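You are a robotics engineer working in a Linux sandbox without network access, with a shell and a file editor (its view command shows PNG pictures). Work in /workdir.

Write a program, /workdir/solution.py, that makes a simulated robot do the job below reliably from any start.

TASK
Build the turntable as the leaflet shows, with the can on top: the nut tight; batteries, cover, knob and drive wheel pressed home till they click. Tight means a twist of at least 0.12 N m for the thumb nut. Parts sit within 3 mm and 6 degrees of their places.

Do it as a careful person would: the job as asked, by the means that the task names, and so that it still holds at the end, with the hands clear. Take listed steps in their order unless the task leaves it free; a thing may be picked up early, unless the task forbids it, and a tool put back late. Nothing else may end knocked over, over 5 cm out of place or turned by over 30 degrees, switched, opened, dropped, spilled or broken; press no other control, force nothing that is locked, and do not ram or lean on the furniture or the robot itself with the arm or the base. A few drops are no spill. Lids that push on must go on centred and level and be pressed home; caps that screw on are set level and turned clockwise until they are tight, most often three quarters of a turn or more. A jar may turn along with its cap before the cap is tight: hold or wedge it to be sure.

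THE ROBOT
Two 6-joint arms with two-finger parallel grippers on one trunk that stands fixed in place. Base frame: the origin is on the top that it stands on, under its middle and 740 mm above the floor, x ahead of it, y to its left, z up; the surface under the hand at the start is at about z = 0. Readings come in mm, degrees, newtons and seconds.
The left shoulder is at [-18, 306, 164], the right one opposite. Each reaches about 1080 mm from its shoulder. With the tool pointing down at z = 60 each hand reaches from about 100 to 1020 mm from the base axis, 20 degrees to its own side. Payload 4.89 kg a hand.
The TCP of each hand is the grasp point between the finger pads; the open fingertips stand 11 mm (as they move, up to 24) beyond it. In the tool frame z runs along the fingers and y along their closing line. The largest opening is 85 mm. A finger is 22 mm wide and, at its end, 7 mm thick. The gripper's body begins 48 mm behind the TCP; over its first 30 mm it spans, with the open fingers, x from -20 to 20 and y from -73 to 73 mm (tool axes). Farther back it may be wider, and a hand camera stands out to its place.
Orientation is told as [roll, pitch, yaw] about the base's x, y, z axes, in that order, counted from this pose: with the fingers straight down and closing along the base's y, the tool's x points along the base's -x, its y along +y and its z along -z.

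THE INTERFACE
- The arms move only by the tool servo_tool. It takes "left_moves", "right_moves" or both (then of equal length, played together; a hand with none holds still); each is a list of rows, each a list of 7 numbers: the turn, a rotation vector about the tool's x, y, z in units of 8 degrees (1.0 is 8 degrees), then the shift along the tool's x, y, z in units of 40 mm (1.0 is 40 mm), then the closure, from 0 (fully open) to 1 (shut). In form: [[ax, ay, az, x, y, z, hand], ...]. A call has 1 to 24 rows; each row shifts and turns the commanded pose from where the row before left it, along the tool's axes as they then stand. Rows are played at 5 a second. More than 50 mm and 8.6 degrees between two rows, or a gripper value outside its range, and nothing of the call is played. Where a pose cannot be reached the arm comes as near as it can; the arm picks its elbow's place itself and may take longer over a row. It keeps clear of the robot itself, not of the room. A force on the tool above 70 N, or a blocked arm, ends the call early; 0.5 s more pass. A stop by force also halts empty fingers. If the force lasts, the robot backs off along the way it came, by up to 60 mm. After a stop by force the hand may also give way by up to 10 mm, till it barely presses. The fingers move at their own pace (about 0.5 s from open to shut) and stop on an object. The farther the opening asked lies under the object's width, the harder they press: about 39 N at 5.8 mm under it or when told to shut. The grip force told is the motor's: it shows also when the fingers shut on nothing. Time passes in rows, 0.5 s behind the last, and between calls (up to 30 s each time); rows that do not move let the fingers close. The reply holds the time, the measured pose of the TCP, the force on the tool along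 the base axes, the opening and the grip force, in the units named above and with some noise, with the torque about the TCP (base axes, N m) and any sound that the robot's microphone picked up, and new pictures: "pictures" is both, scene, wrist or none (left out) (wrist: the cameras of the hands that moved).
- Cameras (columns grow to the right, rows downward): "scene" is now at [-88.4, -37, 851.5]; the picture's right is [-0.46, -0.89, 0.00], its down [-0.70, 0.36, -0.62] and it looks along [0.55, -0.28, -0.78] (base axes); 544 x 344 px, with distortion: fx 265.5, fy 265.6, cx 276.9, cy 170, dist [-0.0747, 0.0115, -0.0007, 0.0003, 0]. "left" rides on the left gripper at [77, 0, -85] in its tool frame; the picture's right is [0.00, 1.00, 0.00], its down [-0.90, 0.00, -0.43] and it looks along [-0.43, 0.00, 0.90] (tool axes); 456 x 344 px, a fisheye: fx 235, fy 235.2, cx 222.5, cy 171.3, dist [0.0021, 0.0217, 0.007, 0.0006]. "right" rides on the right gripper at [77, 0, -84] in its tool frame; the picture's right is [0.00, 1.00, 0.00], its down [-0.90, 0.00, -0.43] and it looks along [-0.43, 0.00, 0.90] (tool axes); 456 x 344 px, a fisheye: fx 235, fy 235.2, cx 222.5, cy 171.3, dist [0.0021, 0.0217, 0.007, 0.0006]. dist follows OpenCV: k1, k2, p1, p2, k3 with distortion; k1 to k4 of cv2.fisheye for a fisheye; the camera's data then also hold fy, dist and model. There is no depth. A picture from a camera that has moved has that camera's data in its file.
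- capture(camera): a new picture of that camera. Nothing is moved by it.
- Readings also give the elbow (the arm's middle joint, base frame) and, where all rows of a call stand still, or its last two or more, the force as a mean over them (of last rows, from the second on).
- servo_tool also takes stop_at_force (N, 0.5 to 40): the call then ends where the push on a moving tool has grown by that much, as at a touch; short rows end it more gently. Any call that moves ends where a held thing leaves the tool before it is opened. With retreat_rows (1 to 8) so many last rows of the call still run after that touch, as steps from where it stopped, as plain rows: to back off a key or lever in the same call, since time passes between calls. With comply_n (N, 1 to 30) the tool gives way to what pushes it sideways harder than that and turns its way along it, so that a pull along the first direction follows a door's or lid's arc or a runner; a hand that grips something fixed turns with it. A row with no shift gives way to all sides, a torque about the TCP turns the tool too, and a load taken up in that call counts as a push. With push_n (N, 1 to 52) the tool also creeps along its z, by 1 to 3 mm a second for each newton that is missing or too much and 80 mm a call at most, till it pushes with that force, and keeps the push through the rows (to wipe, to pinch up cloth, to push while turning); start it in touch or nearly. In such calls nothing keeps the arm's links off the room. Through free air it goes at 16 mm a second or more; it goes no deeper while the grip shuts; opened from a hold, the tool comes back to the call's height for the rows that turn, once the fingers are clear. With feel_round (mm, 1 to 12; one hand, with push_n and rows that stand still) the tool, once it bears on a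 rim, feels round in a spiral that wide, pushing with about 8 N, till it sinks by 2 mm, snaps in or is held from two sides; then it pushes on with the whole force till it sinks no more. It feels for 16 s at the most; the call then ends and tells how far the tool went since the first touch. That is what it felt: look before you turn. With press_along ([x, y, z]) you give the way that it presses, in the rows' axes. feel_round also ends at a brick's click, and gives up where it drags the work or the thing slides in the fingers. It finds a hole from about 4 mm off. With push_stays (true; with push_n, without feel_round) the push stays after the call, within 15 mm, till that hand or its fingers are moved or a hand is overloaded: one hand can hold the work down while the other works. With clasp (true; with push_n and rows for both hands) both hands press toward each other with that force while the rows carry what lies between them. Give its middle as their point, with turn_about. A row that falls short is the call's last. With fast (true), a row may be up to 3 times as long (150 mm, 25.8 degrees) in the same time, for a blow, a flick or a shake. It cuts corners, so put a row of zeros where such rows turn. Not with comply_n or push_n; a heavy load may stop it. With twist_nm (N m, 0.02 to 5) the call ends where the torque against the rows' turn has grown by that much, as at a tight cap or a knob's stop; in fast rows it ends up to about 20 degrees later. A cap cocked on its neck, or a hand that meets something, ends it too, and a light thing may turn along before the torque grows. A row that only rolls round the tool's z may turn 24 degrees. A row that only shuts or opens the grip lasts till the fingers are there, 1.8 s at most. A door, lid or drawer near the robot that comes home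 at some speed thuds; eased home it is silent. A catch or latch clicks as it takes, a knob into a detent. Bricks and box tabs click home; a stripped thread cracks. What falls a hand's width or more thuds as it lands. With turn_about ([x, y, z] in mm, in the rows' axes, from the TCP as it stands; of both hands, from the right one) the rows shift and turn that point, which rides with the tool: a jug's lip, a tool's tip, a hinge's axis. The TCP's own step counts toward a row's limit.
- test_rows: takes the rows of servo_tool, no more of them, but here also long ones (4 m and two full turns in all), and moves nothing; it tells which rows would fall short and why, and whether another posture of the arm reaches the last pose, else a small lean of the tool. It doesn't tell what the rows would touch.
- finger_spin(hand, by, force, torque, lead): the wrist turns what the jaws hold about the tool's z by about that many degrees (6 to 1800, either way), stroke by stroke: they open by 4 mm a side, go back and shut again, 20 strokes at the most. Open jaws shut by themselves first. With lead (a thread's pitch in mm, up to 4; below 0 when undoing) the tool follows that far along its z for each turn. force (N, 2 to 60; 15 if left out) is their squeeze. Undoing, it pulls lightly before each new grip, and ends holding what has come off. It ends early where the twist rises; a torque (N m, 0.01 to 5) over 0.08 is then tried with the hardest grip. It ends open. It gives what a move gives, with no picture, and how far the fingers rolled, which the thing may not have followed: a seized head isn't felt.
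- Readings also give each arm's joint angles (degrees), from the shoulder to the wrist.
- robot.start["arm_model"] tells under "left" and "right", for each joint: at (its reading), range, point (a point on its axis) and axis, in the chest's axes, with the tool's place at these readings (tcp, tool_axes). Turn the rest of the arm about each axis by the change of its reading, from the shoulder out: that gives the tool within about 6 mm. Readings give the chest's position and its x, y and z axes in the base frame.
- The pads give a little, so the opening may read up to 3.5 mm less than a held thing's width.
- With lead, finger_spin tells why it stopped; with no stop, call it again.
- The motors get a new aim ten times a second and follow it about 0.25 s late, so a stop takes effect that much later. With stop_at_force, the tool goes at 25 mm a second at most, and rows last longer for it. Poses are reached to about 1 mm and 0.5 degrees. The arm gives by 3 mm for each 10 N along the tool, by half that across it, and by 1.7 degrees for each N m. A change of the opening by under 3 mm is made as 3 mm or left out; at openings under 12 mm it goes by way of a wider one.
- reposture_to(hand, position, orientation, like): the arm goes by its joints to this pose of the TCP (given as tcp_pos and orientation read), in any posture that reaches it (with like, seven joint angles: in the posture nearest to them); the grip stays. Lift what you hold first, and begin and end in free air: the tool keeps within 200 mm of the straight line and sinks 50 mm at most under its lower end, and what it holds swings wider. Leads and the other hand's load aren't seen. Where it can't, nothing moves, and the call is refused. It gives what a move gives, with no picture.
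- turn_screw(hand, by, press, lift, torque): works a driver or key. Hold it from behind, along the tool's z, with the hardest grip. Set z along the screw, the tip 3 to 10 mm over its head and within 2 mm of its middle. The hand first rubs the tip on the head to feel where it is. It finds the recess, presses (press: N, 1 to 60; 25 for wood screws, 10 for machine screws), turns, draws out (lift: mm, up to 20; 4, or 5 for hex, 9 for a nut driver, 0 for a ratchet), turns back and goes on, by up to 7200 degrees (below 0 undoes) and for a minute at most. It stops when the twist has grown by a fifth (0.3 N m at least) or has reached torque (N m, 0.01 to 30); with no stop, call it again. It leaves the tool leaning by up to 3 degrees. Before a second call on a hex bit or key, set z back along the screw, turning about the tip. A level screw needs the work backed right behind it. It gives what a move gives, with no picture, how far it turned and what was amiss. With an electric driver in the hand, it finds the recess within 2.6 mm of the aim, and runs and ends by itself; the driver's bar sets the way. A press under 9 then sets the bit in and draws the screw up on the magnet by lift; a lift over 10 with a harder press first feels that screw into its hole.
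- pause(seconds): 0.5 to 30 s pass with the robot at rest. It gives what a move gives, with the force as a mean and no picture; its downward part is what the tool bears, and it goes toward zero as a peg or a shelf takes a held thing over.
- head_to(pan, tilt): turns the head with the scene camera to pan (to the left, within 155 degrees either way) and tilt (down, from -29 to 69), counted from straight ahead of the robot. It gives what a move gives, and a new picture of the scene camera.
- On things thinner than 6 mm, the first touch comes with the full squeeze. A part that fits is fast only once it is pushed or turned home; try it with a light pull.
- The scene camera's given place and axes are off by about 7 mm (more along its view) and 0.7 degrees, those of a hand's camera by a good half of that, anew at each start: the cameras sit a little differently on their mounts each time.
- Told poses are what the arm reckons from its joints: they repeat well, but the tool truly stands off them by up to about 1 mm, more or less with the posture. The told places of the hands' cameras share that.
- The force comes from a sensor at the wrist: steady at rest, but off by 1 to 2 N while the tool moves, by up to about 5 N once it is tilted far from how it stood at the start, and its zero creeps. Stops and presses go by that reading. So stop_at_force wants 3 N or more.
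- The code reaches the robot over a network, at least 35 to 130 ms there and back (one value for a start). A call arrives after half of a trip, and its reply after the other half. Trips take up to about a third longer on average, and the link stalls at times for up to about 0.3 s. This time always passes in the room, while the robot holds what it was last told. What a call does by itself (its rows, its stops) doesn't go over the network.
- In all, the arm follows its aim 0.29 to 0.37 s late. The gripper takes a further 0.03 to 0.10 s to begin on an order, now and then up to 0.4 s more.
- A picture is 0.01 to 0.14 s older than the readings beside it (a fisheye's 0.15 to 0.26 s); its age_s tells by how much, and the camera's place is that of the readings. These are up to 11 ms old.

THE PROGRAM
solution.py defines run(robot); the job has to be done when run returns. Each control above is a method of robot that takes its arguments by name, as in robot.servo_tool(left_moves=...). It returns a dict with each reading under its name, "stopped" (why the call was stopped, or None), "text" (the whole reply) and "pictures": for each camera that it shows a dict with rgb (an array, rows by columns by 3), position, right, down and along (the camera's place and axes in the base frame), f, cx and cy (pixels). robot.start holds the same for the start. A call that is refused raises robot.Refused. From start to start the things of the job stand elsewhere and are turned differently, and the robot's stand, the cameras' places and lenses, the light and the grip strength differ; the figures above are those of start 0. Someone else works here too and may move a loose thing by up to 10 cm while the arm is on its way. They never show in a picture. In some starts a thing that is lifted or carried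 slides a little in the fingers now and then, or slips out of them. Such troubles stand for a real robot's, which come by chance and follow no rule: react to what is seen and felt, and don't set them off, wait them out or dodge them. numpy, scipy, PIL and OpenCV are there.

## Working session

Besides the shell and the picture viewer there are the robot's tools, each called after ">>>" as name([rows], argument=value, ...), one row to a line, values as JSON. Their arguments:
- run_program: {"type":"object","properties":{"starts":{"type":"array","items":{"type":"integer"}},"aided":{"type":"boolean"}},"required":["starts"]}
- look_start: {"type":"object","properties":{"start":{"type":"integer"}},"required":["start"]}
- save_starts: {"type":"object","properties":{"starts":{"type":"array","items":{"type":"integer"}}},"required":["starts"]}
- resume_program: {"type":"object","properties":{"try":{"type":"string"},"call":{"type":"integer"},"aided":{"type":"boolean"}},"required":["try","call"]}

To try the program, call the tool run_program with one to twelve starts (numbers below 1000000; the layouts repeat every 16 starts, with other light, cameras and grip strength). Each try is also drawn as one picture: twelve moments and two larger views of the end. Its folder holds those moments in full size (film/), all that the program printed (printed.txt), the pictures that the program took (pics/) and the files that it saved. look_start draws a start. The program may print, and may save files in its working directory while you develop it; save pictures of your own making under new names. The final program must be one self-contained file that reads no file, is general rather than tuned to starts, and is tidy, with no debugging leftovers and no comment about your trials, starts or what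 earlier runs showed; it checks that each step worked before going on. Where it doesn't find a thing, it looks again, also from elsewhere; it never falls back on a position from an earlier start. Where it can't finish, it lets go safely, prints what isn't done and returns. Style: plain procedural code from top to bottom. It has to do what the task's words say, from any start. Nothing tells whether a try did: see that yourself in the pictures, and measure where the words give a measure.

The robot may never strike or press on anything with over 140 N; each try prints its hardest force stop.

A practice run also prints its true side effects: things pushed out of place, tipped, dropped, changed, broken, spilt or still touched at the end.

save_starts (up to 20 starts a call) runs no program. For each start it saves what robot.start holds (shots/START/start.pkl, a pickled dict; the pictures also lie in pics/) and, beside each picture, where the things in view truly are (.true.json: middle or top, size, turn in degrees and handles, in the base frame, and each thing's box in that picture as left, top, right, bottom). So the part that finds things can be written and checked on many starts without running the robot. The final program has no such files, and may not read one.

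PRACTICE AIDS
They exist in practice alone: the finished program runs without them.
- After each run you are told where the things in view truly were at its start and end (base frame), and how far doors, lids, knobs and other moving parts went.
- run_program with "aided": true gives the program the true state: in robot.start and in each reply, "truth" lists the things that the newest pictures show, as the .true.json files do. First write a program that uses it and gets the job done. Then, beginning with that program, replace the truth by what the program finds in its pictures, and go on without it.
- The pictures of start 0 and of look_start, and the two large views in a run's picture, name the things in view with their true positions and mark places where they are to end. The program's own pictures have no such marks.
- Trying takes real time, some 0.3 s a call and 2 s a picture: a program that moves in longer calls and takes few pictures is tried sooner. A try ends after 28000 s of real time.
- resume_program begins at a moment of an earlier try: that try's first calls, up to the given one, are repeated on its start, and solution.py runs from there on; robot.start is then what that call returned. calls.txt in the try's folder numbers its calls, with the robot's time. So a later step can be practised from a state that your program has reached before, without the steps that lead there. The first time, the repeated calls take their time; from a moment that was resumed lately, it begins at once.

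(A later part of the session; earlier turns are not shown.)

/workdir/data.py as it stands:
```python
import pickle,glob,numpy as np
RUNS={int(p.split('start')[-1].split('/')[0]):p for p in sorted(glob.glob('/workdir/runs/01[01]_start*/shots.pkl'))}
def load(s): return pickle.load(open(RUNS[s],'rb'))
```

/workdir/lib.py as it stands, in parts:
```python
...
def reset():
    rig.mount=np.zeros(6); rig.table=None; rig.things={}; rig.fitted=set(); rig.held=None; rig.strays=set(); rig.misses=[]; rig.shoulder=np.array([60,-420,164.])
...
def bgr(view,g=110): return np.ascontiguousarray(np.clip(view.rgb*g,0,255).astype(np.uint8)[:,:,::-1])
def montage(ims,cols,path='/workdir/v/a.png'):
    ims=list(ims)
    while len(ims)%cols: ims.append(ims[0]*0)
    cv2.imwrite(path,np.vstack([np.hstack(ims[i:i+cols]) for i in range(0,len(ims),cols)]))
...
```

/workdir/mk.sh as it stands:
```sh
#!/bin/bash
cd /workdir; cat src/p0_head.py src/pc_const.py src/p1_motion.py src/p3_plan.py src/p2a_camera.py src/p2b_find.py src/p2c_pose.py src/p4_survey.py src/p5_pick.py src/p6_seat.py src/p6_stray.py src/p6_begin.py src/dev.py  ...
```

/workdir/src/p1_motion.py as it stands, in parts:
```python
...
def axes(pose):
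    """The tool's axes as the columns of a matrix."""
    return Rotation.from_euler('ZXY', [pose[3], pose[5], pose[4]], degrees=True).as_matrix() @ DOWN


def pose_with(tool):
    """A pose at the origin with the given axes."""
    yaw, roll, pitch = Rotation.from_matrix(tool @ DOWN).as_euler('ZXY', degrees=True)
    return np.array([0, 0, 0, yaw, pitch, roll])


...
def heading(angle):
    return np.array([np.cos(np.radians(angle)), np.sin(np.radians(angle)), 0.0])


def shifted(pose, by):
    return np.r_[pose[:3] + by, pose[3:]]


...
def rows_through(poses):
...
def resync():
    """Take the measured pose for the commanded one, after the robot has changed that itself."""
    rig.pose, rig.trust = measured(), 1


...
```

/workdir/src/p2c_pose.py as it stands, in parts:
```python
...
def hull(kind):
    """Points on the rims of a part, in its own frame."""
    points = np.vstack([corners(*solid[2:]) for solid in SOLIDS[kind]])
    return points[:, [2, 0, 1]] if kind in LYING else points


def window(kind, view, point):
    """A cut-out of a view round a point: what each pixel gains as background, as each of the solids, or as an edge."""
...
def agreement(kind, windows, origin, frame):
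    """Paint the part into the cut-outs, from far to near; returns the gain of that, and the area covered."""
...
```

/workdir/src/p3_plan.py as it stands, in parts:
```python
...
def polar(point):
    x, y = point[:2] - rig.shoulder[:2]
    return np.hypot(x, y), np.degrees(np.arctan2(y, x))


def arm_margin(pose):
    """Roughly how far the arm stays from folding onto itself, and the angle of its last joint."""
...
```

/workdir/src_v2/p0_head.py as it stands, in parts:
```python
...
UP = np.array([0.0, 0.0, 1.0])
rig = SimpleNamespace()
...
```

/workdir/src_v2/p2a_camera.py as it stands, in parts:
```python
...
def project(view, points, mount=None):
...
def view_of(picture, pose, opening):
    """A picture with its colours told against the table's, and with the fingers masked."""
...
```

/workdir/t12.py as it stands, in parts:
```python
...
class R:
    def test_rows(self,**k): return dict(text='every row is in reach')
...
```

View /workdir/runs/025_start22/film.png

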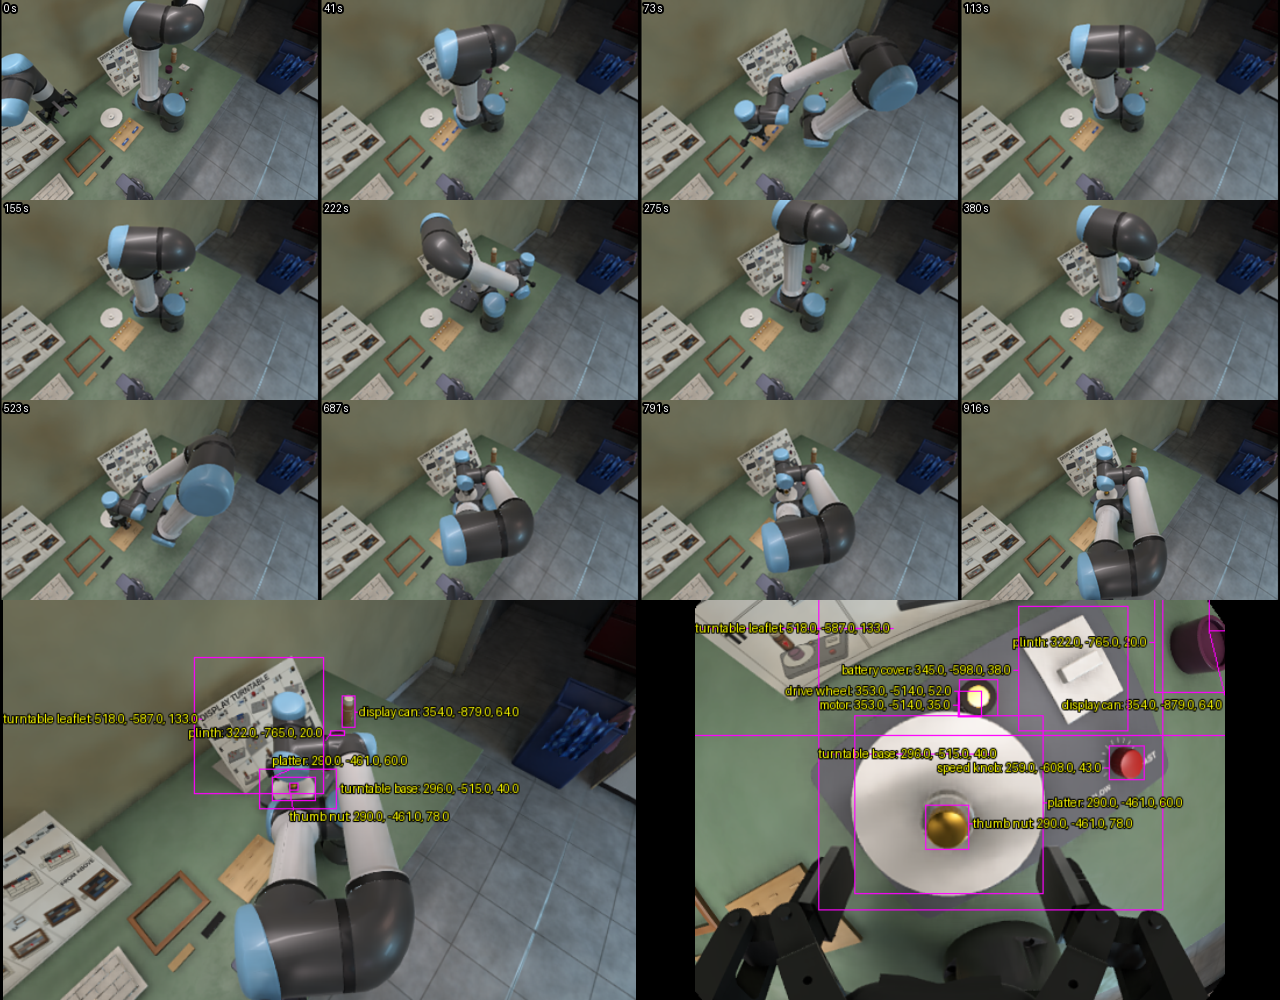

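```bash
cd /workdir && ls exp; cat exp/d7.py | head -40; python - <<'EOF'
import pickle,glob,numpy as np
np.set_printoptions(precision=1,suppress=True,linewidth=200)
for n in (0,6):
    s=pickle.load(open(f'shots/{n}/start.pkl','rb'))
    m=s['arm_model']['right']
    for k,v in m.items(): print(k,np.array(v).round(2).tolist())
    print(s['chest position'],s['right_joint angles'])
EOF
```

```text
d1.py
d2.py
d3.py
d4.py
d5.py
d6.py
d7.py
e1.py
e2.py
e3.py
e4.py
e5.py
e6.py
e7.py
lib0.py
lib1.py
r1.py
r2.py
def run(robot):
    begin(robot)
    try:
        survey()
        travel(unwound(np.array([330.,-560,160,-20,30,0])))
        for ang in (-30,):
          for pitch in (30,40,50,60):
            for yaw,sg in ((ang,1),(ang+180,-1)):
                last=None
                for r in range(170,60,-10):
                    rig.opening=58
                    tip=np.r_[rig.shoulder[:2]+r*heading(ang)[:2],8]
                    p=unwound(backed(np.r_[tip,yaw,sg*pitch,0],20))
                    way=list(swing_between(rig.pose,backed(p,120)))[::3]+[backed(p,120),backed(p,40),p]
                    if not playable(way[-24:]): break
                    last=(r,np.round(arm_margin(p)))
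                note('reach',pitch,yaw,last)
        seat=seat_of('nut'); d,a=polar(seat)
        rig.opening=30
        p=unwound(backed(np.r_[seat[:2],52,a,25,0],22))
        travel(backed(p,80)); move(p,step=10); note(set_opening(0))
        for k in range(int((d-172)/5)):
            play([shifted(rig.pose,-5*heading(a))],step=3,rest=1)
            if k%4==0: note('drag',force())
            if np.linalg.norm(force())>25: break
        set_opening(30); move(backed(rig.pose,80)); set_opening(85)
        follow_base(); note('BASE',rig.things['base'],polar(seat_of('nut')))
        survey_again(LOOKOUTS)
        for name in SEATS:
            DEV.tag=name
            fit(name)
        move(shifted(rig.pose,60*UP))
        print('done')
    except (Trouble,SystemError) as e: print('FAILED',e,rig.pose); note('FAILED',e)
    finally: dsave()
at [-72.18, 6.46, 0.0, 93.6, 100.09, 89.98, -72.16]
range [[-170.0, 170.0], [-95.0, 112.0], [0.0, 0.0], [2.0, 164.0], [-66.0, 273.0], [-170.0, 170.0], [-175.0, 175.0]]
point [[60.0, -420.0, 0.0], [191.4, -377.8, 0.0], [191.4, -377.8, 0.0], [81.3, -463.4, 422.3], [199.4, -830.8, 353.9], [320.3, -791.9, 353.9], [351.0, -887.2, 254.0]]
axis [[0.0, 0.0, 1.0], [0.95, 0.31, 0.0], [0.0, 0.0, 0.0], [0.95, 0.31, 0.0], [-0.95, -0.31, 0.0], [-0.31, 0.95, -0.0], [0.0, -0.0, -1.0]]Traceback (most recent call last):
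  File "<stdin>", line 6, in <module>
numpy._core._exceptions._UFuncOutputCastingError: Cannot cast ufunc 'multiply' output from dtype('float64') to dtype('bool') with casting rule 'same_kind'
```

```bash
cd /workdir && cat > exp/e8.py <<'EOF'
def run(robot):
    start=robot.start
    rig.robot, rig.reading, rig.clicked = robot, start, False
    rig.things, rig.fitted, rig.strays, rig.held = {}, set(), set(), None
    rig.opening, rig.pose = start['right_opening'], np.zeros(6)
    resync(); rig.shoulder=np.array([60,-420,164.])
    print(rig.pose, start['right_joint angles'], start['right_elbow'], arm_margin(rig.pose), list(start))
    if 'arm_model' in start: print(start['arm_model']['right'])
    for dz in (-40,-20,0,10,20,40,80):
        print(dz, robot.test_rows(right_moves=rows_through([shifted(rig.pose,dz*UP)]))['text'][:400])
    for dr in (-5,5,10,20,40):
        print('dr',dr, robot.test_rows(right_moves=rows_through([shifted(rig.pose,dr*heading(polar(rig.pose)[1])),shifted(rig.pose,dr*heading(polar(rig.pose)[1])+80*UP)]))['text'][:400])
EOF
./mk.sh exp/e8.py
```

```text
(no output)
```

>>> resume_program(try="025_start22", call=552)

```text
start 22: the program ran to its end; ended at 884 s after 12 calls; force stops 0; side effects: none; picture: runs/026_start22/film.png
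truly, at the start (base frame, mm): turntable base middle [283.0, -513.0, 40.0], turned -80.0 degrees; motor middle [63.0, -604.0, 21.0], turned -170.0 degrees; roller middle [262.0, -126.0, 16.0], turned -88.0 degrees; roller middle [264.0, -170.0, 16.0], turned -88.0 degrees; roller middle [265.0, -214.0, 16.0], turned -88.0 degrees; roller middle [266.0, -258.0, 16.0], turned -88.0 degrees; ball bearing middle [83.0, -708.0, 5.0], turned -156.0 degrees; platter middle [382.0, -212.0, 11.0], turned 177.0 degrees; plinth middle [322.0, -765.0, 20.0], turned 160.0 degrees; display can middle [354.0, -879.0, 64.0], turned -80.0 degrees; battery middle [199.0, -150.0, 15.0], turned -88.0 degrees; battery middle [201.0, -238.0, 15.0], turned -88.0 degrees; battery cover middle [244.0, -870.0, 8.0], turned -92.0 degrees; speed knob middle [124.0, -627.0, 9.0], turned -163.0 degrees; drive wheel middle [257.0, -701.0, 6.0], turned -179.0 degrees; thumb nut middle [199.0, -703.0, 6.0], turned -173.0 degrees
truly, at the end (base frame, mm): turntable base middle [296.0, -515.0, 40.0], turned -83.0 degrees; motor middle [353.0, -514.0, 35.0], turned -133.0 degrees; roller middle [284.0, -411.0, 41.0], turned 97.0 degrees; roller middle [296.0, -511.0, 41.0], turned 96.0 degrees; roller middle [340.0, -455.0, 41.0], turned -173.0 degrees; roller middle [241.0, -467.0, 41.0], turned -173.0 degrees; platter middle [290.0, -461.0, 60.0], turned 79.0 degrees; plinth middle [322.0, -765.0, 20.0], turned 160.0 degrees; display can middle [354.0, -879.0, 64.0], turned -80.0 degrees; battery middle [357.0, -597.0, 21.0], turned -84.0 degrees; battery middle [332.0, -600.0, 21.0], turned -83.0 degrees; battery cover middle [345.0, -598.0, 38.0], turned -83.0 degrees; speed knob middle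 [259.0, -608.0, 43.0], turned -150.0 degrees; drive wheel middle [353.0, -514.0, 52.0], turned -157.0 degrees; thumb nut middle [290.0, -461.0, 78.0], turned -87.0 degrees; turntable leaflet middle [518.0, -587.0, 133.0], turned -94.0 degrees
[ 290.1 -460.4  138.1 -137.    -0.6   -0.3] [-44.3, -42.1, 0.0, 146.7, 104.3, 90.5, 92.8] [-139.0, -215.8, 479.0] (np.float64(40.161024326112766), np.float64(94.81857372471777)) ['stopped', 'text', 'time', 'left_tcp_pos', 'left_orientation', 'left_ft_force', 'left_mean force', 'left_torque', 'left_opening', 'left_gripper_force', 'left_joint angles', 'left_elbow', 'right_tcp_pos', 'right_orientation', 'right_ft_force', 'right_mean force', 'right_torque', 'right_opening', 'right_gripper_force', 'right_joint angles', 'right_elbow', "right joints allow a turn about the tool's z of", 'chest position', 'chest axes', 'head pan, tilt', 'pictures', 'arm_model']
{'at': [-72.51, 6.47, 0.0, 84.47, 91.1, 89.93, -72.52], 'range': [[-170.0, 170.0], [-95.0, 112.0], [0.0, 0.0], [2.0, 164.0], [-66.0, 273.0], [-170.0, 170.0], [-175.0, 175.0]], 'point': [[60.0, -420.0, 0.0], [191.6, -378.5, 0.0], [191.6, -378.5, 0.0], [81.1, -463.6, 422.3], [198.9, -837.4, 415.9], [320.0, -799.2, 415.9], [350.2, -894.8, 316.2]], 'axis': [[0.0, 0.0, 1.0], [0.9538, 0.3005, 0.0], [0.0, 0.0, 0.0], [0.9538, 0.3005, 0.0], [-0.9538, -0.3005, 0.0], [-0.3005, 0.9538, -0.0027], [0.002, -0.0022, -1.0]], 'slides': [False, False, False, False, False, False, False], 'tcp': [350.5, -895.1, 174.1], 'tool_axes': [[-1.0, -0.0002, -0.002], [-0.0002, 1.0, -0.0022], [0.002, -0.0022, -1.0]]}
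-40 every row is in reach
-20 every row is in reach
0 every row is in reach
10 every row is in reach
20 every row is in reach
40 every row is in reach
80 every row is in reach
dr -5 every row is in reach
dr 5 every row is in reach
dr 10 every row is in reach
dr 20 every row is in reach
dr 40 every row is in reach
```

```bash
cd /workdir && python - <<'EOF'
import json,glob,numpy as np
for f in sorted(glob.glob('runs/025_start22/pics/*_right.json'))[-3:]:
    j=json.load(open(f)); r=np.array(j['right']); print(f,np.round(j['position']),np.degrees(np.arctan2(r[1],r[0]))-90)
for f in sorted(glob.glob('runs/025_start17/pics/*_right.json'),key=lambda f:int(f.split('/')[-1].split('_')[0]))[70:110]:
    j=json.load(open(f)); r=np.array(j['right']); print(f,np.round(j['position']),round(np.degrees(np.arctan2(r[1],r[0]))-90))
EOF
```

```text
runs/025_start22/pics/580_right.json [ 200. -627.  180.] -90.02291831058292
runs/025_start22/pics/582_right.json [ 198. -626.  130.] -90.05156618763891
runs/025_start22/pics/589_right.json [ 216. -451.  208.] -8.720024473769058
runs/025_start17/pics/601_right.json [ 232. -627.  181.] -75
runs/025_start17/pics/603_right.json [ 232. -627.  131.] -75
runs/025_start17/pics/610_right.json [ 237. -399.  209.] -25
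runs/025_start17/pics/633_right.json [ 235. -402.  230.] -23
runs/025_start17/pics/637_right.json [ 326. -686.  203.] -60
runs/025_start17/pics/639_right.json [ 329. -686.  154.] -60
runs/025_start17/pics/647_right.json [ 261. -368.  222.] -55
runs/025_start17/pics/660_right.json [ 261. -367.  229.] -55
runs/025_start17/pics/664_right.json [ 364. -795.  294.] -60
runs/025_start17/pics/666_right.json [ 367. -798.  244.] -60
runs/025_start17/pics/675_right.json [ 246. -382.  295.] -40
runs/025_start17/pics/695_right.json [ 320. -486.  412.] 6
runs/025_start17/pics/698_right.json [ 158. -791.  407.] 0
runs/025_start17/pics/700_right.json [ 388. -771.  406.] 0
runs/025_start17/pics/702_right.json [ 340. -500.  396.] 0
runs/025_start17/pics/704_right.json [ 398. -220.  402.] 0
runs/025_start17/pics/706_right.json [ 247. -221.  366.] 0
runs/025_start17/pics/708_right.json [384. -56. 259.] -116
runs/025_start17/pics/710_right.json [ 246. -104.  260.] -26
runs/025_start17/pics/712_right.json [ 295. -241.  260.] 64
runs/025_start17/pics/714_right.json [ 432. -192.  260.] -206
runs/025_start17/pics/758_right.json [ 319. -487.  412.] 6
runs/025_start17/pics/760_right.json [ 157. -791.  406.] 0
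runs/025_start17/pics/762_right.json [ 387. -771.  406.] 0
runs/025_start17/pics/764_right.json [ 340. -501.  397.] 0
runs/025_start17/pics/766_right.json [ 398. -221.  402.] 0
runs/025_start17/pics/768_right.json [ 247. -221.  366.] 0
runs/025_start17/pics/770_right.json [309.  60. 270.] -101
runs/025_start17/pics/772_right.json [190. -21. 271.] -11
runs/025_start17/pics/774_right.json [ 272. -140.  270.] 79
runs/025_start17/pics/776_right.json [392. -59. 270.] -191
runs/025_start17/pics/780_right.json [227. -55. 261.] -100
runs/025_start17/pics/782_right.json [ 109. -139.  261.] -10
runs/025_start17/pics/784_right.json [ 194. -257.  261.] 80
runs/025_start17/pics/786_right.json [ 312. -172.  261.] -189
runs/025_start17/pics/789_right.json [190. -58. 261.] -95
runs/025_start17/pics/791_right.json [  80. -151.  261.] -5
runs/025_start17/pics/793_right.json [ 174. -262.  261.] 85
runs/025_start17/pics/795_right.json [ 285. -168.  261.] -185
runs/025_start17/pics/798_right.json [367.  58. 261.] -106
```

View /workdir/runs/025_start17/film.png

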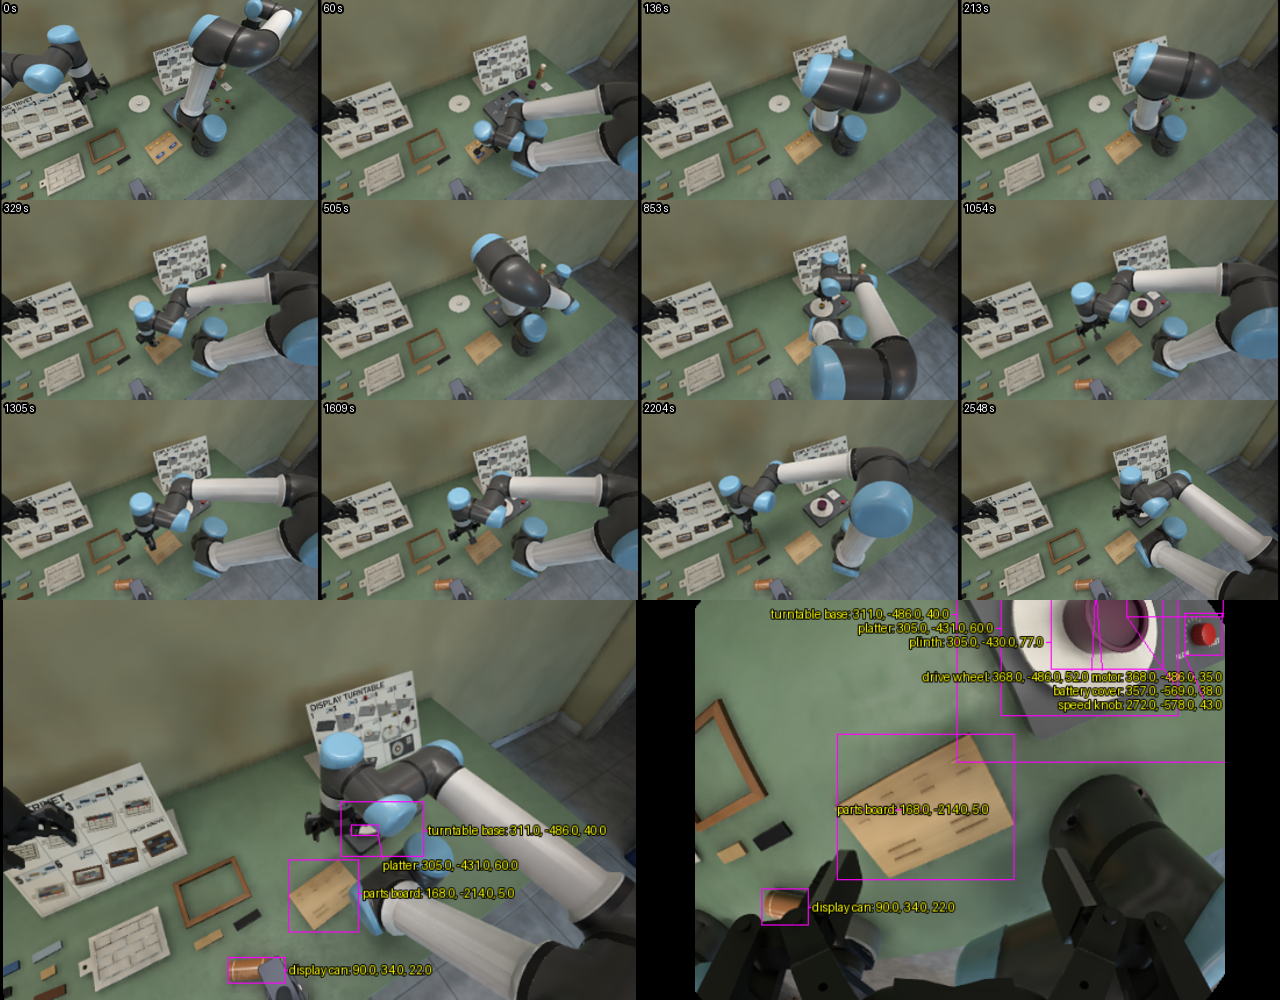

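```bash
cd /workdir && python - <<'EOF'
import cv2,numpy as np
ims=[cv2.imread(f'runs/025_start17/pics/{n}_right.png') for n in (660,664,666,675)]
cv2.imwrite('v/a.png',cv2.resize(np.vstack([np.hstack(ims[:2]),np.hstack(ims[2:])]),None,fx=1.4,fy=1.4))
EOF
grep -n capture runs/025_start17/calls.txt | sed -n 75,83p; sed -n 615,660p runs/025_start17/calls.txt | tr '\n' ';'; ls runs/025_start17/film
```

```text
587:587 859.5 s capture
595:595 873.1 s capture
608:608 891.5 s capture
612:612 895.6 s capture
614:614 897.2 s capture
622:622 914.7 s capture
642:642 945.1 s capture
644:644 948.3 s capture
646:646 950.6 s capture
615 898.3 s servo_tool;616 903.3 s servo_tool;617 905.1 s servo_tool;618 906.4 s servo_tool;619 906.6 s test_rows;620 912.2 s servo_tool;621 914.6 s servo_tool;622 914.7 s capture;623 916.2 s servo_tool;624 918.4 s servo_tool;625 919.7 s servo_tool;626 920.9 s servo_tool;627 922.2 s servo_tool;628 923.4 s servo_tool;629 924.6 s servo_tool;630 925.9 s servo_tool;631 927.1 s servo_tool;632 928.4 s servo_tool;633 929.6 s servo_tool;634 930.9 s servo_tool;635 932.5 s servo_tool;636 932.6 s test_rows;637 932.9 s test_rows;638 938.3 s servo_tool;639 939.8 s servo_tool;640 941.2 s servo_tool;641 945.1 s servo_tool;642 945.1 s capture;643 948.2 s servo_tool;644 948.3 s capture;645 950.6 s servo_tool;646 950.6 s capture;647 953.1 s servo_tool;648 953.2 s capture;649 955.9 s servo_tool;650 955.9 s capture;651 958.0 s servo_tool;652 958.0 s capture;653 964.6 s servo_tool;654 964.7 s capture;655 968.4 s servo_tool;656 968.4 s capture;657 972.1 s servo_tool;658 972.2 s capture;659 975.8 s servo_tool;660 975.9 s capture;00_0s.png
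01_60s.png
02_136s.png
03_213s.png
04_329s.png
05_505s.png
06_853s.png
07_1054s.png
08_1305s.png
09_1609s.png
10_2204s.png
11_2548s.png
```

View /workdir/v/a.png

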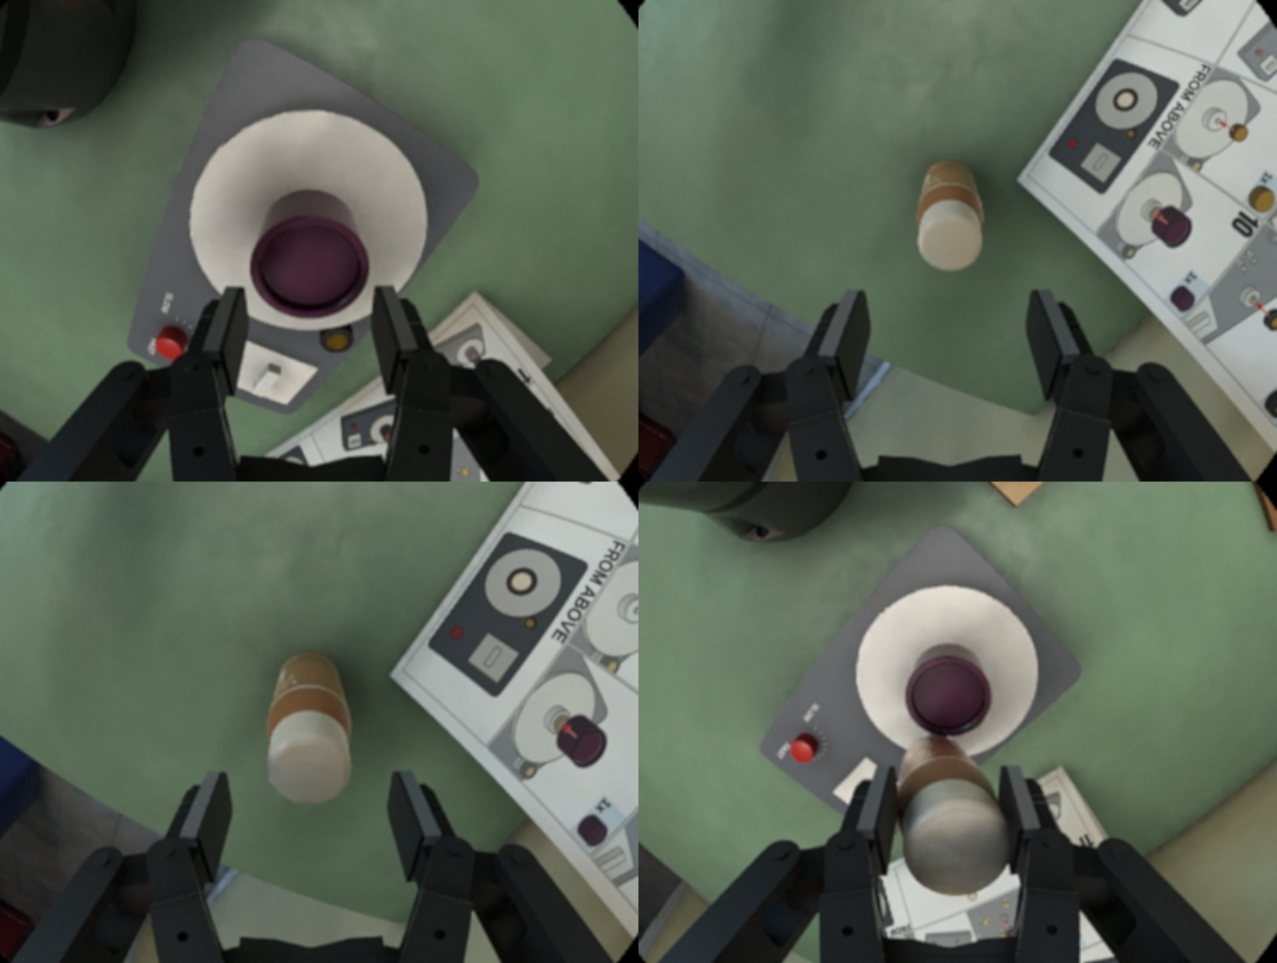

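```bash
cd /workdir && grep -h -B0 "\] slide" runs/*/log.txt | awk '{print $(NF)}' | tr -d ']' | sort -n | uniq -c | tr '\n' ';'; echo; grep -H "\] slide" runs/*/log.txt | awk '{v=$(NF); gsub(/[\]\[]/,"",v); if (v+0<-1.2 || v+0>1.2 || $3<0.3) print}' | head -30; cat lib.py; for r in 16 28; do ls runs/025_start$r/pics | grep right.png | sort -n | tail -3; done
```

```text
      1 -4.3;      1 -2.9;      2 -1.8;      2 -1.6;      1 -1.4;      3 -1.3;      2 -1.2;      2 -1.;      6 -0.8;      1 -0.7;     10 -0.6;      2 -0.5;     11 -0.4;      7 -0.2;      2 -0.1;    155 --;     22 0.;      1 0.1;      6 0.2;      1 0.3;     12 0.4;      4 0.5;      9 0.6;      1 0.7;     10 0.8;      4 1.;      2 1.1;      3 1.2;      2 1.3;      7 1.4;      2 1.6;      1 1.7;      5 1.8;      1 1.9;      3 2.;      1 2.2;      3 2.4;      1 2.6;      1 3.4;      1 4.7;
runs/018_start3/log.txt:[56] slide 0.33 [0. 0. 2.]
runs/018_start3/log.txt:[66] slide 0.37 [0.  0.  1.8]
runs/018_start3/log.txt:[86] slide 0.46 [ 0.   0.  -2.9]
runs/018_start3/log.txt:[91] slide 0.28 [ 0.   0.  -0.2]
runs/019_start0/log.txt:[38] slide 0.35 [0.  0.  2.4]
runs/019_start0/log.txt:[42] slide 0.37 [0.  0.  1.8]
runs/019_start10/log.txt:[14] slide 0.35 [ 0.   0.  -1.6]
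runs/019_start10/log.txt:[22] slide 0.35 [0.  0.  1.4]
runs/019_start10/log.txt:[30] slide 0.36 [0.  0.  1.4]
runs/019_start10/log.txt:[38] slide 0.32 [0.  0.  1.3]
runs/019_start10/log.txt:[46] slide 0.33 [0.  0.  1.4]
runs/019_start10/log.txt:[50] slide 0.32 [ 0.   0.  -1.8]
runs/019_start10/log.txt:[54] slide 0.61 [0.  0.  1.3]
runs/019_start10/log.txt:[72] slide 0.41 [0.  0.  1.4]
runs/019_start10/log.txt:[91] slide 0.28 [ 0.   0.  -0.2]
runs/019_start14/log.txt:[14] slide 0.34 [ 0.   0.  -1.8]
runs/019_start14/log.txt:[18] slide 0.31 [ 0.   0.  -1.6]
runs/019_start14/log.txt:[43] slide 0.32 [0.  0.  1.6]
runs/019_start14/log.txt:[51] slide 0.33 [0.  0.  2.2]
runs/019_start14/log.txt:[55] slide 0.33 [0. 0. 2.]
runs/019_start14/log.txt:[75] slide 0.29 [0. 0. 0.]
runs/019_start6/log.txt:[36] slide 0.36 [ 0.   0.  -1.4]
runs/019_start6/log.txt:[48] slide 0.35 [0.  0.  2.4]
runs/019_start6/log.txt:[52] slide 0.31 [0.  0.  1.4]
runs/021_start11/log.txt:[50] slide 0.35 [0.  0.  1.6]
runs/021_start12/log.txt:[42] slide 0.34 [0.  0.  1.4]
runs/021_start12/log.txt:[50] slide 0.34 [ 0.   0.  -1.3]
runs/021_start13/log.txt:[49] slide 0.36 [0.  0.  1.8]
runs/021_start13/log.txt:[53] slide 0.31 [0.  0.  1.9]
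runs/021_start6/log.txt:[14] slide 0.35 [ 0.   0.  -1.3]
# offline access to the program's parts
import glob
for _f in ['p0_head','pc_const','p1_motion','p2a_camera','p2b_find','p2c_pose','p3_plan','p4_survey','p5_pick','p6_seat','p6_stray']:
    try: _src=open('/workdir/src/%s.py'%_f).read()
    except FileNotFoundError: continue
    exec(compile(_src,'/workdir/src/%s.py'%_f,'exec'))
def note(*a): print(*a)
from data import RUNS,load
import pickle,time
TN={'turntable base':'base','speed knob':'knob','drive wheel':'wheel','thumb nut':'nut','ball bearing':'bearing','motor':'motor','plinth':'plinth','display can':'can','platter':'platter','battery cover':'cover','battery':'battery','roller':'roller','turntable leaflet':'leaflet','parts board':'tray'}
def reset():
    rig.mount=np.zeros(6); rig.table=None; rig.things={}; rig.fitted=set(); rig.held=None; rig.strays=set(); rig.misses=[]; rig.shoulder=np.array([60,-420,164.])
def views_of(d): return [view_of(s['pic'],s['pose'],s['opening']) for s in d]
def truths(d):
    T={}
    for s in d:
        for t in s['truth'] or []:
            if t['name'] in TN:
                L=T.setdefault(TN[t['name']],[]); p=[*t['centre'][:2],t['yaw']]
                if p not in L: L.append(p)
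    return {k:np.array(v) for k,v in T.items()}
def bgr(view,g=110): return np.ascontiguousarray(np.clip(view.rgb*g,0,255).astype(np.uint8)[:,:,::-1])
def montage(ims,cols,path='/workdir/v/a.png'):
    ims=list(ims)
    while len(ims)%cols: ims.append(ims[0]*0)
    cv2.imwrite(path,np.vstack([np.hstack(ims[i:i+cols]) for i in range(0,len(ims),cols)]))
np.set_printoptions(precision=2,suppress=True,linewidth=200)
def shots(run):
    d=pickle.load(open('/workdir/runs/%s/shots.pkl'%run,'rb'))
    for s in d:
        if s['pic']['rgb'].ndim<3: s['pic']['rgb']=cv2.imdecode(s['pic']['rgb'],1)[:,:,::-1]
    return d
645_right.png
654_right.png
668_right.png
624_right.png
632_right.png
645_right.png
```

```bash
cd /workdir && python - <<'EOF'
import cv2,numpy as np,json
fs=['025_start16/pics/654','025_start28/pics/632','025_start17/pics/675']
ims=[cv2.imread(f'runs/{n}_right.png')[100:330,130:330] for n in fs]
cv2.imwrite('v/a.png',cv2.resize(np.hstack(ims),None,fx=2.2,fy=2.2,interpolation=cv2.INTER_CUBIC))
for n in fs:
    j=json.load(open(f'runs/{n}_right.json')); print(j)
EOF
grep -H "\] slide" runs/*/log.txt | awk '{v=$(NF); gsub(/[\]\[]/,"",v); if (v+0<-2 || v+0>2.5 || $3<0.27) print}'
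```

```text
{'position': [248.0, -392.8, 294.4], 'right': [0.5916, 0.8063, -0.0019], 'down': [0.727, -0.5323, 0.4337], 'along': [0.3486, -0.258, -0.901], 'f': 235.0, 'cx': 222.5, 'cy': 171.3, 'fy': 235.2, 'dist': [0.0021, 0.0217, 0.007, 0.0006], 'model': 'fisheye', 'age_s': 0.188}
{'position': [270.2, -393.3, 292.0], 'right': [0.6018, 0.7987, -0.0014], 'down': [0.721, -0.5425, 0.4311], 'along': [0.3435, -0.2603, -0.9023], 'f': 235.0, 'cx': 222.5, 'cy': 171.3, 'fy': 235.2, 'dist': [0.0021, 0.0217, 0.007, 0.0006], 'model': 'fisheye', 'age_s': 0.226}
{'position': [246.5, -382.5, 295.4], 'right': [0.6439, 0.7652, 0.0023], 'down': [0.6908, -0.5826, 0.4281], 'along': [0.329, -0.274, -0.9037], 'f': 235.0, 'cx': 222.5, 'cy': 171.3, 'fy': 235.2, 'dist': [0.0021, 0.0217, 0.007, 0.0006], 'model': 'fisheye', 'age_s': 0.183}
runs/018_start3/log.txt:[86] slide 0.46 [ 0.   0.  -2.9]
runs/024_start12/log.txt:[49] slide 0.34 [0.  0.  2.6]
runs/024_start12/log.txt:[57] slide 0.35 [ 0.   0.  -4.3]
runs/024_start12/log.txt:[81] slide 0.37 [0.  0.  3.4]
runs/024_start6/log.txt:[66] slide 0.35 [0.  0.  4.7]
```

View /workdir/v/a.png

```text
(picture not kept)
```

```bash
cd /workdir && cat > t23.py <<'EOF'
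from lib import *
import json
def view_from_file(path,opening):
    j=json.load(open(path+'.json')); j['rgb']=cv2.imread(path+'.png')[:,:,::-1]
    cam=np.array([j['right'],j['down'],j['along']]).T
    local=np.array([[0,1,0],[-0.902,0,-0.431],[-0.431,0,0.902]]).T
    tool=Rotation.from_matrix(cam@local.T).as_matrix()
    pose=shifted(pose_with(tool),np.array(j['position'])-tool@[77,0,-84])
    return view_of(j,pose,opening)
if __name__=='__main__':
  ims=[]
  for n in ['025_start16/pics/654','025_start28/pics/632','025_start17/pics/675']:
    reset()
    v=view_from_file('runs/%s_right'%n,45)
    tool=axes(v.pose)
    mid=v.pose[:3]+tool@[0,0,10]
    w=[window('can',v,mid)]
    def placed(f):
        frame=Rotation.from_rotvec(f[2]*tool[:,1],degrees=True).as_matrix()
        return mid+tool@[f[0],0,f[1]]-80*frame[:,2],frame
    r=differential_evolution(lambda f:-agreement('can',w,*placed(f))[0],[(-15,15),(-15,35),(-40,40)],maxiter=40,seed=0,polish=False)
    g,a=agreement('can',w,*placed(r.x))
    print(n,v.pose,r.x,g/a,placed(r.x)[0])
    im=bgr(v); o,fr=placed(r.x)
    im=cv2.resize(im,None,fx=2,fy=2)
    for p in project(v,o+hull('can')@fr.T): cv2.circle(im,tuple((2*p+.5).astype(int)),1,(0,0,255),-1)
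    ims.append(im[200:660,260:660])
  montage(ims,3)
EOF
python t23.py
```

```text
025_start16/pics/654 [ 310.18 -438.62  210.62  -36.27   -0.16   -0.11] [-11.3   34.86  12.81] 0.5691099 [ 305.05 -434.96   87.78]
025_start28/pics/632 [ 331.62 -439.72  207.99  -37.      0.01   -0.08] [-10.73  34.45  20.06] 0.47983986 [ 318.24 -429.71   88.4 ]
025_start17/pics/675 [ 305.33 -431.74  211.14  -40.08    0.19    0.13] [-10.95  34.73  20.51] 0.17493843 [ 292.21 -420.58   91.45]
```

View /workdir/v/a.png

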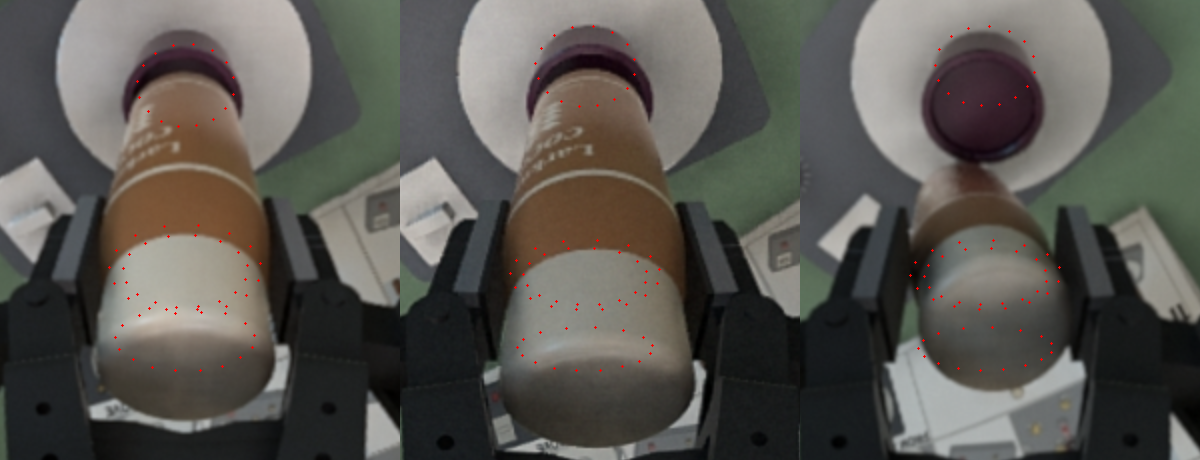

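```bash
cd /workdir && grep -h "grip can\|grip plinth" runs/*/log.txt | cut -c1-150; cat > exp/e9.py <<'EOF'
def run(robot):
    print(robot.start['text'])
    robot.capture(camera='right'); robot.capture(camera='scene')
EOF
./mk.sh exp/e9.py
```

```text
[84] grip plinth 55.5 19.0 [-0.5  0.4  0.  -0.1 -0.2  0.1] [ 1.1 -0.2  1.3]
[89] grip can 44.4 18.9 [ 0.1  0.4  0.4 -0.1 -0.1 -0.2] [1.3 0.2 0.5]
[65] grip plinth 55.9 37.5 [ 0.4  0.3 -0.6 -0.3  0.2  0.1] [0.4 0.2 0.6]
[69] grip can 44.8 37.8 [0.4 0.2 0.6 0.  0.  0.2] [0.6 1.1 0.6]
[86] grip plinth 55.5 42.4 [-0.2  0.1  0.3 -0.4 -0.1  0.1] [ 1.3 -0.3 -0.3]
[90] grip can 44.8 42.7 [-0.5 -0.2  0.9 -0.2 -0.1  0. ] [ 1.  -0.1 -0.5]
[70] grip plinth 55.8 22.1 [ 0.  -0.3  0.5  0.2  0.  -0.1] [-1.  -0.2  0.9]
[74] grip can 44.9 28.5 [-0.3 -0.2  0.6 -0.1 -0.2  0.1] [-0.4 -0.5  0.8]
[65] grip plinth 55.8 22.7 [-0.   0.1 -0.5  0.1  0.   0. ] [-0.8  1.2  0.4]
[69] grip can 44.9 29.3 [ 0.  -0.2  1.   0.1  0.   0. ] [-0.7  1.2  0.7]
[79] grip can 44.9 29.8 [ 0.2 -0.3 -0.   0.  -0.  -0.2] [-1.2  1.9  1.3]
[76] grip plinth 55.7 17.6 [ 0.3 -0.6  0.1 -0.1  0.   0.1] [-0.3 -0.9  0.2]
[80] grip can 44.9 17.5 [ 0.5  0.   1.1  0.1 -0.2  0.1] [ 0.  -0.4  0. ]
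[35] grip can 44.8 38.1 [ 0.7 -1.1  1.  -0.1  0.   0.1] [ 0.6 -1.1 -0.3]
[39] grip plinth 55.2 17.9 [-0.2 -0.6  0.3 -0.   0.   0.2] [-0.6 -1.1  0.6]
```

>>> resume_program(try="025_start17", call=620)

```text
start 17: the program ran to its end; ended at 912 s after 2 calls; force stops 1, the hardest at 70 N; side effects: display can is still touched; picture: runs/027_start17/film.png
truly, at the start (base frame, mm): turntable base middle [312.0, -486.0, 40.0], turned -85.0 degrees; motor middle [328.0, -676.0, 21.0], turned -168.0 degrees; roller middle [195.0, -144.0, 16.0], turned -84.0 degrees; roller middle [199.0, -188.0, 16.0], turned -84.0 degrees; roller middle [204.0, -232.0, 16.0], turned -84.0 degrees; roller middle [209.0, -276.0, 16.0], turned -84.0 degrees; ball bearing middle [177.0, -672.0, 5.0], turned -173.0 degrees; platter middle [501.0, -232.0, 11.0], turned 153.0 degrees; plinth middle [368.0, -753.0, 20.0], turned 178.0 degrees; display can middle [406.0, -865.0, 64.0], turned -88.0 degrees; battery middle [133.0, -173.0, 15.0], turned -84.0 degrees; battery middle [143.0, -261.0, 15.0], turned -84.0 degrees; battery cover middle [307.0, -847.0, 8.0], turned -92.0 degrees; speed knob middle [202.0, -749.0, 9.0], turned 161.0 degrees; drive wheel middle [148.0, -749.0, 6.0], turned 163.0 degrees; thumb nut middle [252.0, -702.0, 6.0], turned -146.0 degrees
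truly, at the end (base frame, mm): turntable base middle [311.0, -486.0, 40.0], turned -84.0 degrees; motor middle [368.0, -486.0, 35.0], turned -148.0 degrees; roller middle [311.0, -481.0, 41.0], turned 95.0 degrees; roller middle [301.0, -381.0, 41.0], turned 95.0 degrees; roller middle [356.0, -426.0, 41.0], turned -174.0 degrees; roller middle [256.0, -436.0, 41.0], turned -176.0 degrees; platter middle [306.0, -431.0, 60.0], turned 83.0 degrees; plinth middle [306.0, -431.0, 77.0], turned -177.0 degrees; display can middle [365.0, -537.0, 129.0], turned -80.0 degrees; battery middle [345.0, -571.0, 21.0], turned -84.0 degrees; battery middle [370.0, -568.0, 21.0], turned -83.0 degrees; battery cover middle [357.0, -569.0, 38.0], turned -85.0 degrees; speed knob middle [272.0, -578.0, 43.0], turned 120.0 degrees; drive wheel middle [368.0, -486.0, 52.0], turned -147.0 degrees; thumb nut middle [306.0, -431.0, 78.0], turned -95.0 degrees; turntable leaflet middle [561.0, -624.0, 133.0], turned -92.0 degrees
time: 912.2
left_tcp_pos: [380.0, 260.4, 369.7]
left_orientation: [0.0, 0.0, 0.0]
left_ft_force: [-0.6, 0.3, 0.3]
left_torque: [-0.07, -0.09, 0.0]
left_opening: 85.1
left_gripper_force: 0.1
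left_joint angles: [4.5, -21.7, 0.0, 103.9, 82.3, 90.0, 4.5]
left_elbow: [-97.1, 425.1, 559.0]
right_tcp_pos: [350.6, -517.4, 176.7]
right_orientation: [0.0, 0.2, -46.3]
right_ft_force: [0.4, -0.7, -1.5]
right_torque: [0.11, 0.08, -0.01]
right_opening: 41.2
right_gripper_force: 17.9
right_joint angles: [-44.5, -27.5, 0.0, 135.6, 107.9, 90.0, 1.8]
right_elbow: [-75.0, -278.0, 541.1]
right joints allow a turn about the tool's z of: [170.0, -170.0]
chest position: [-0.1, -0.0, 163.9]
chest axes: [[1.0, 0.0, 0.0], [0.0, 1.0, 0.0], [0.0, 0.0, 1.0]]
head pan, tilt: [-32.3, 52.5]
stops so far: 1, the hardest at 70 N
```

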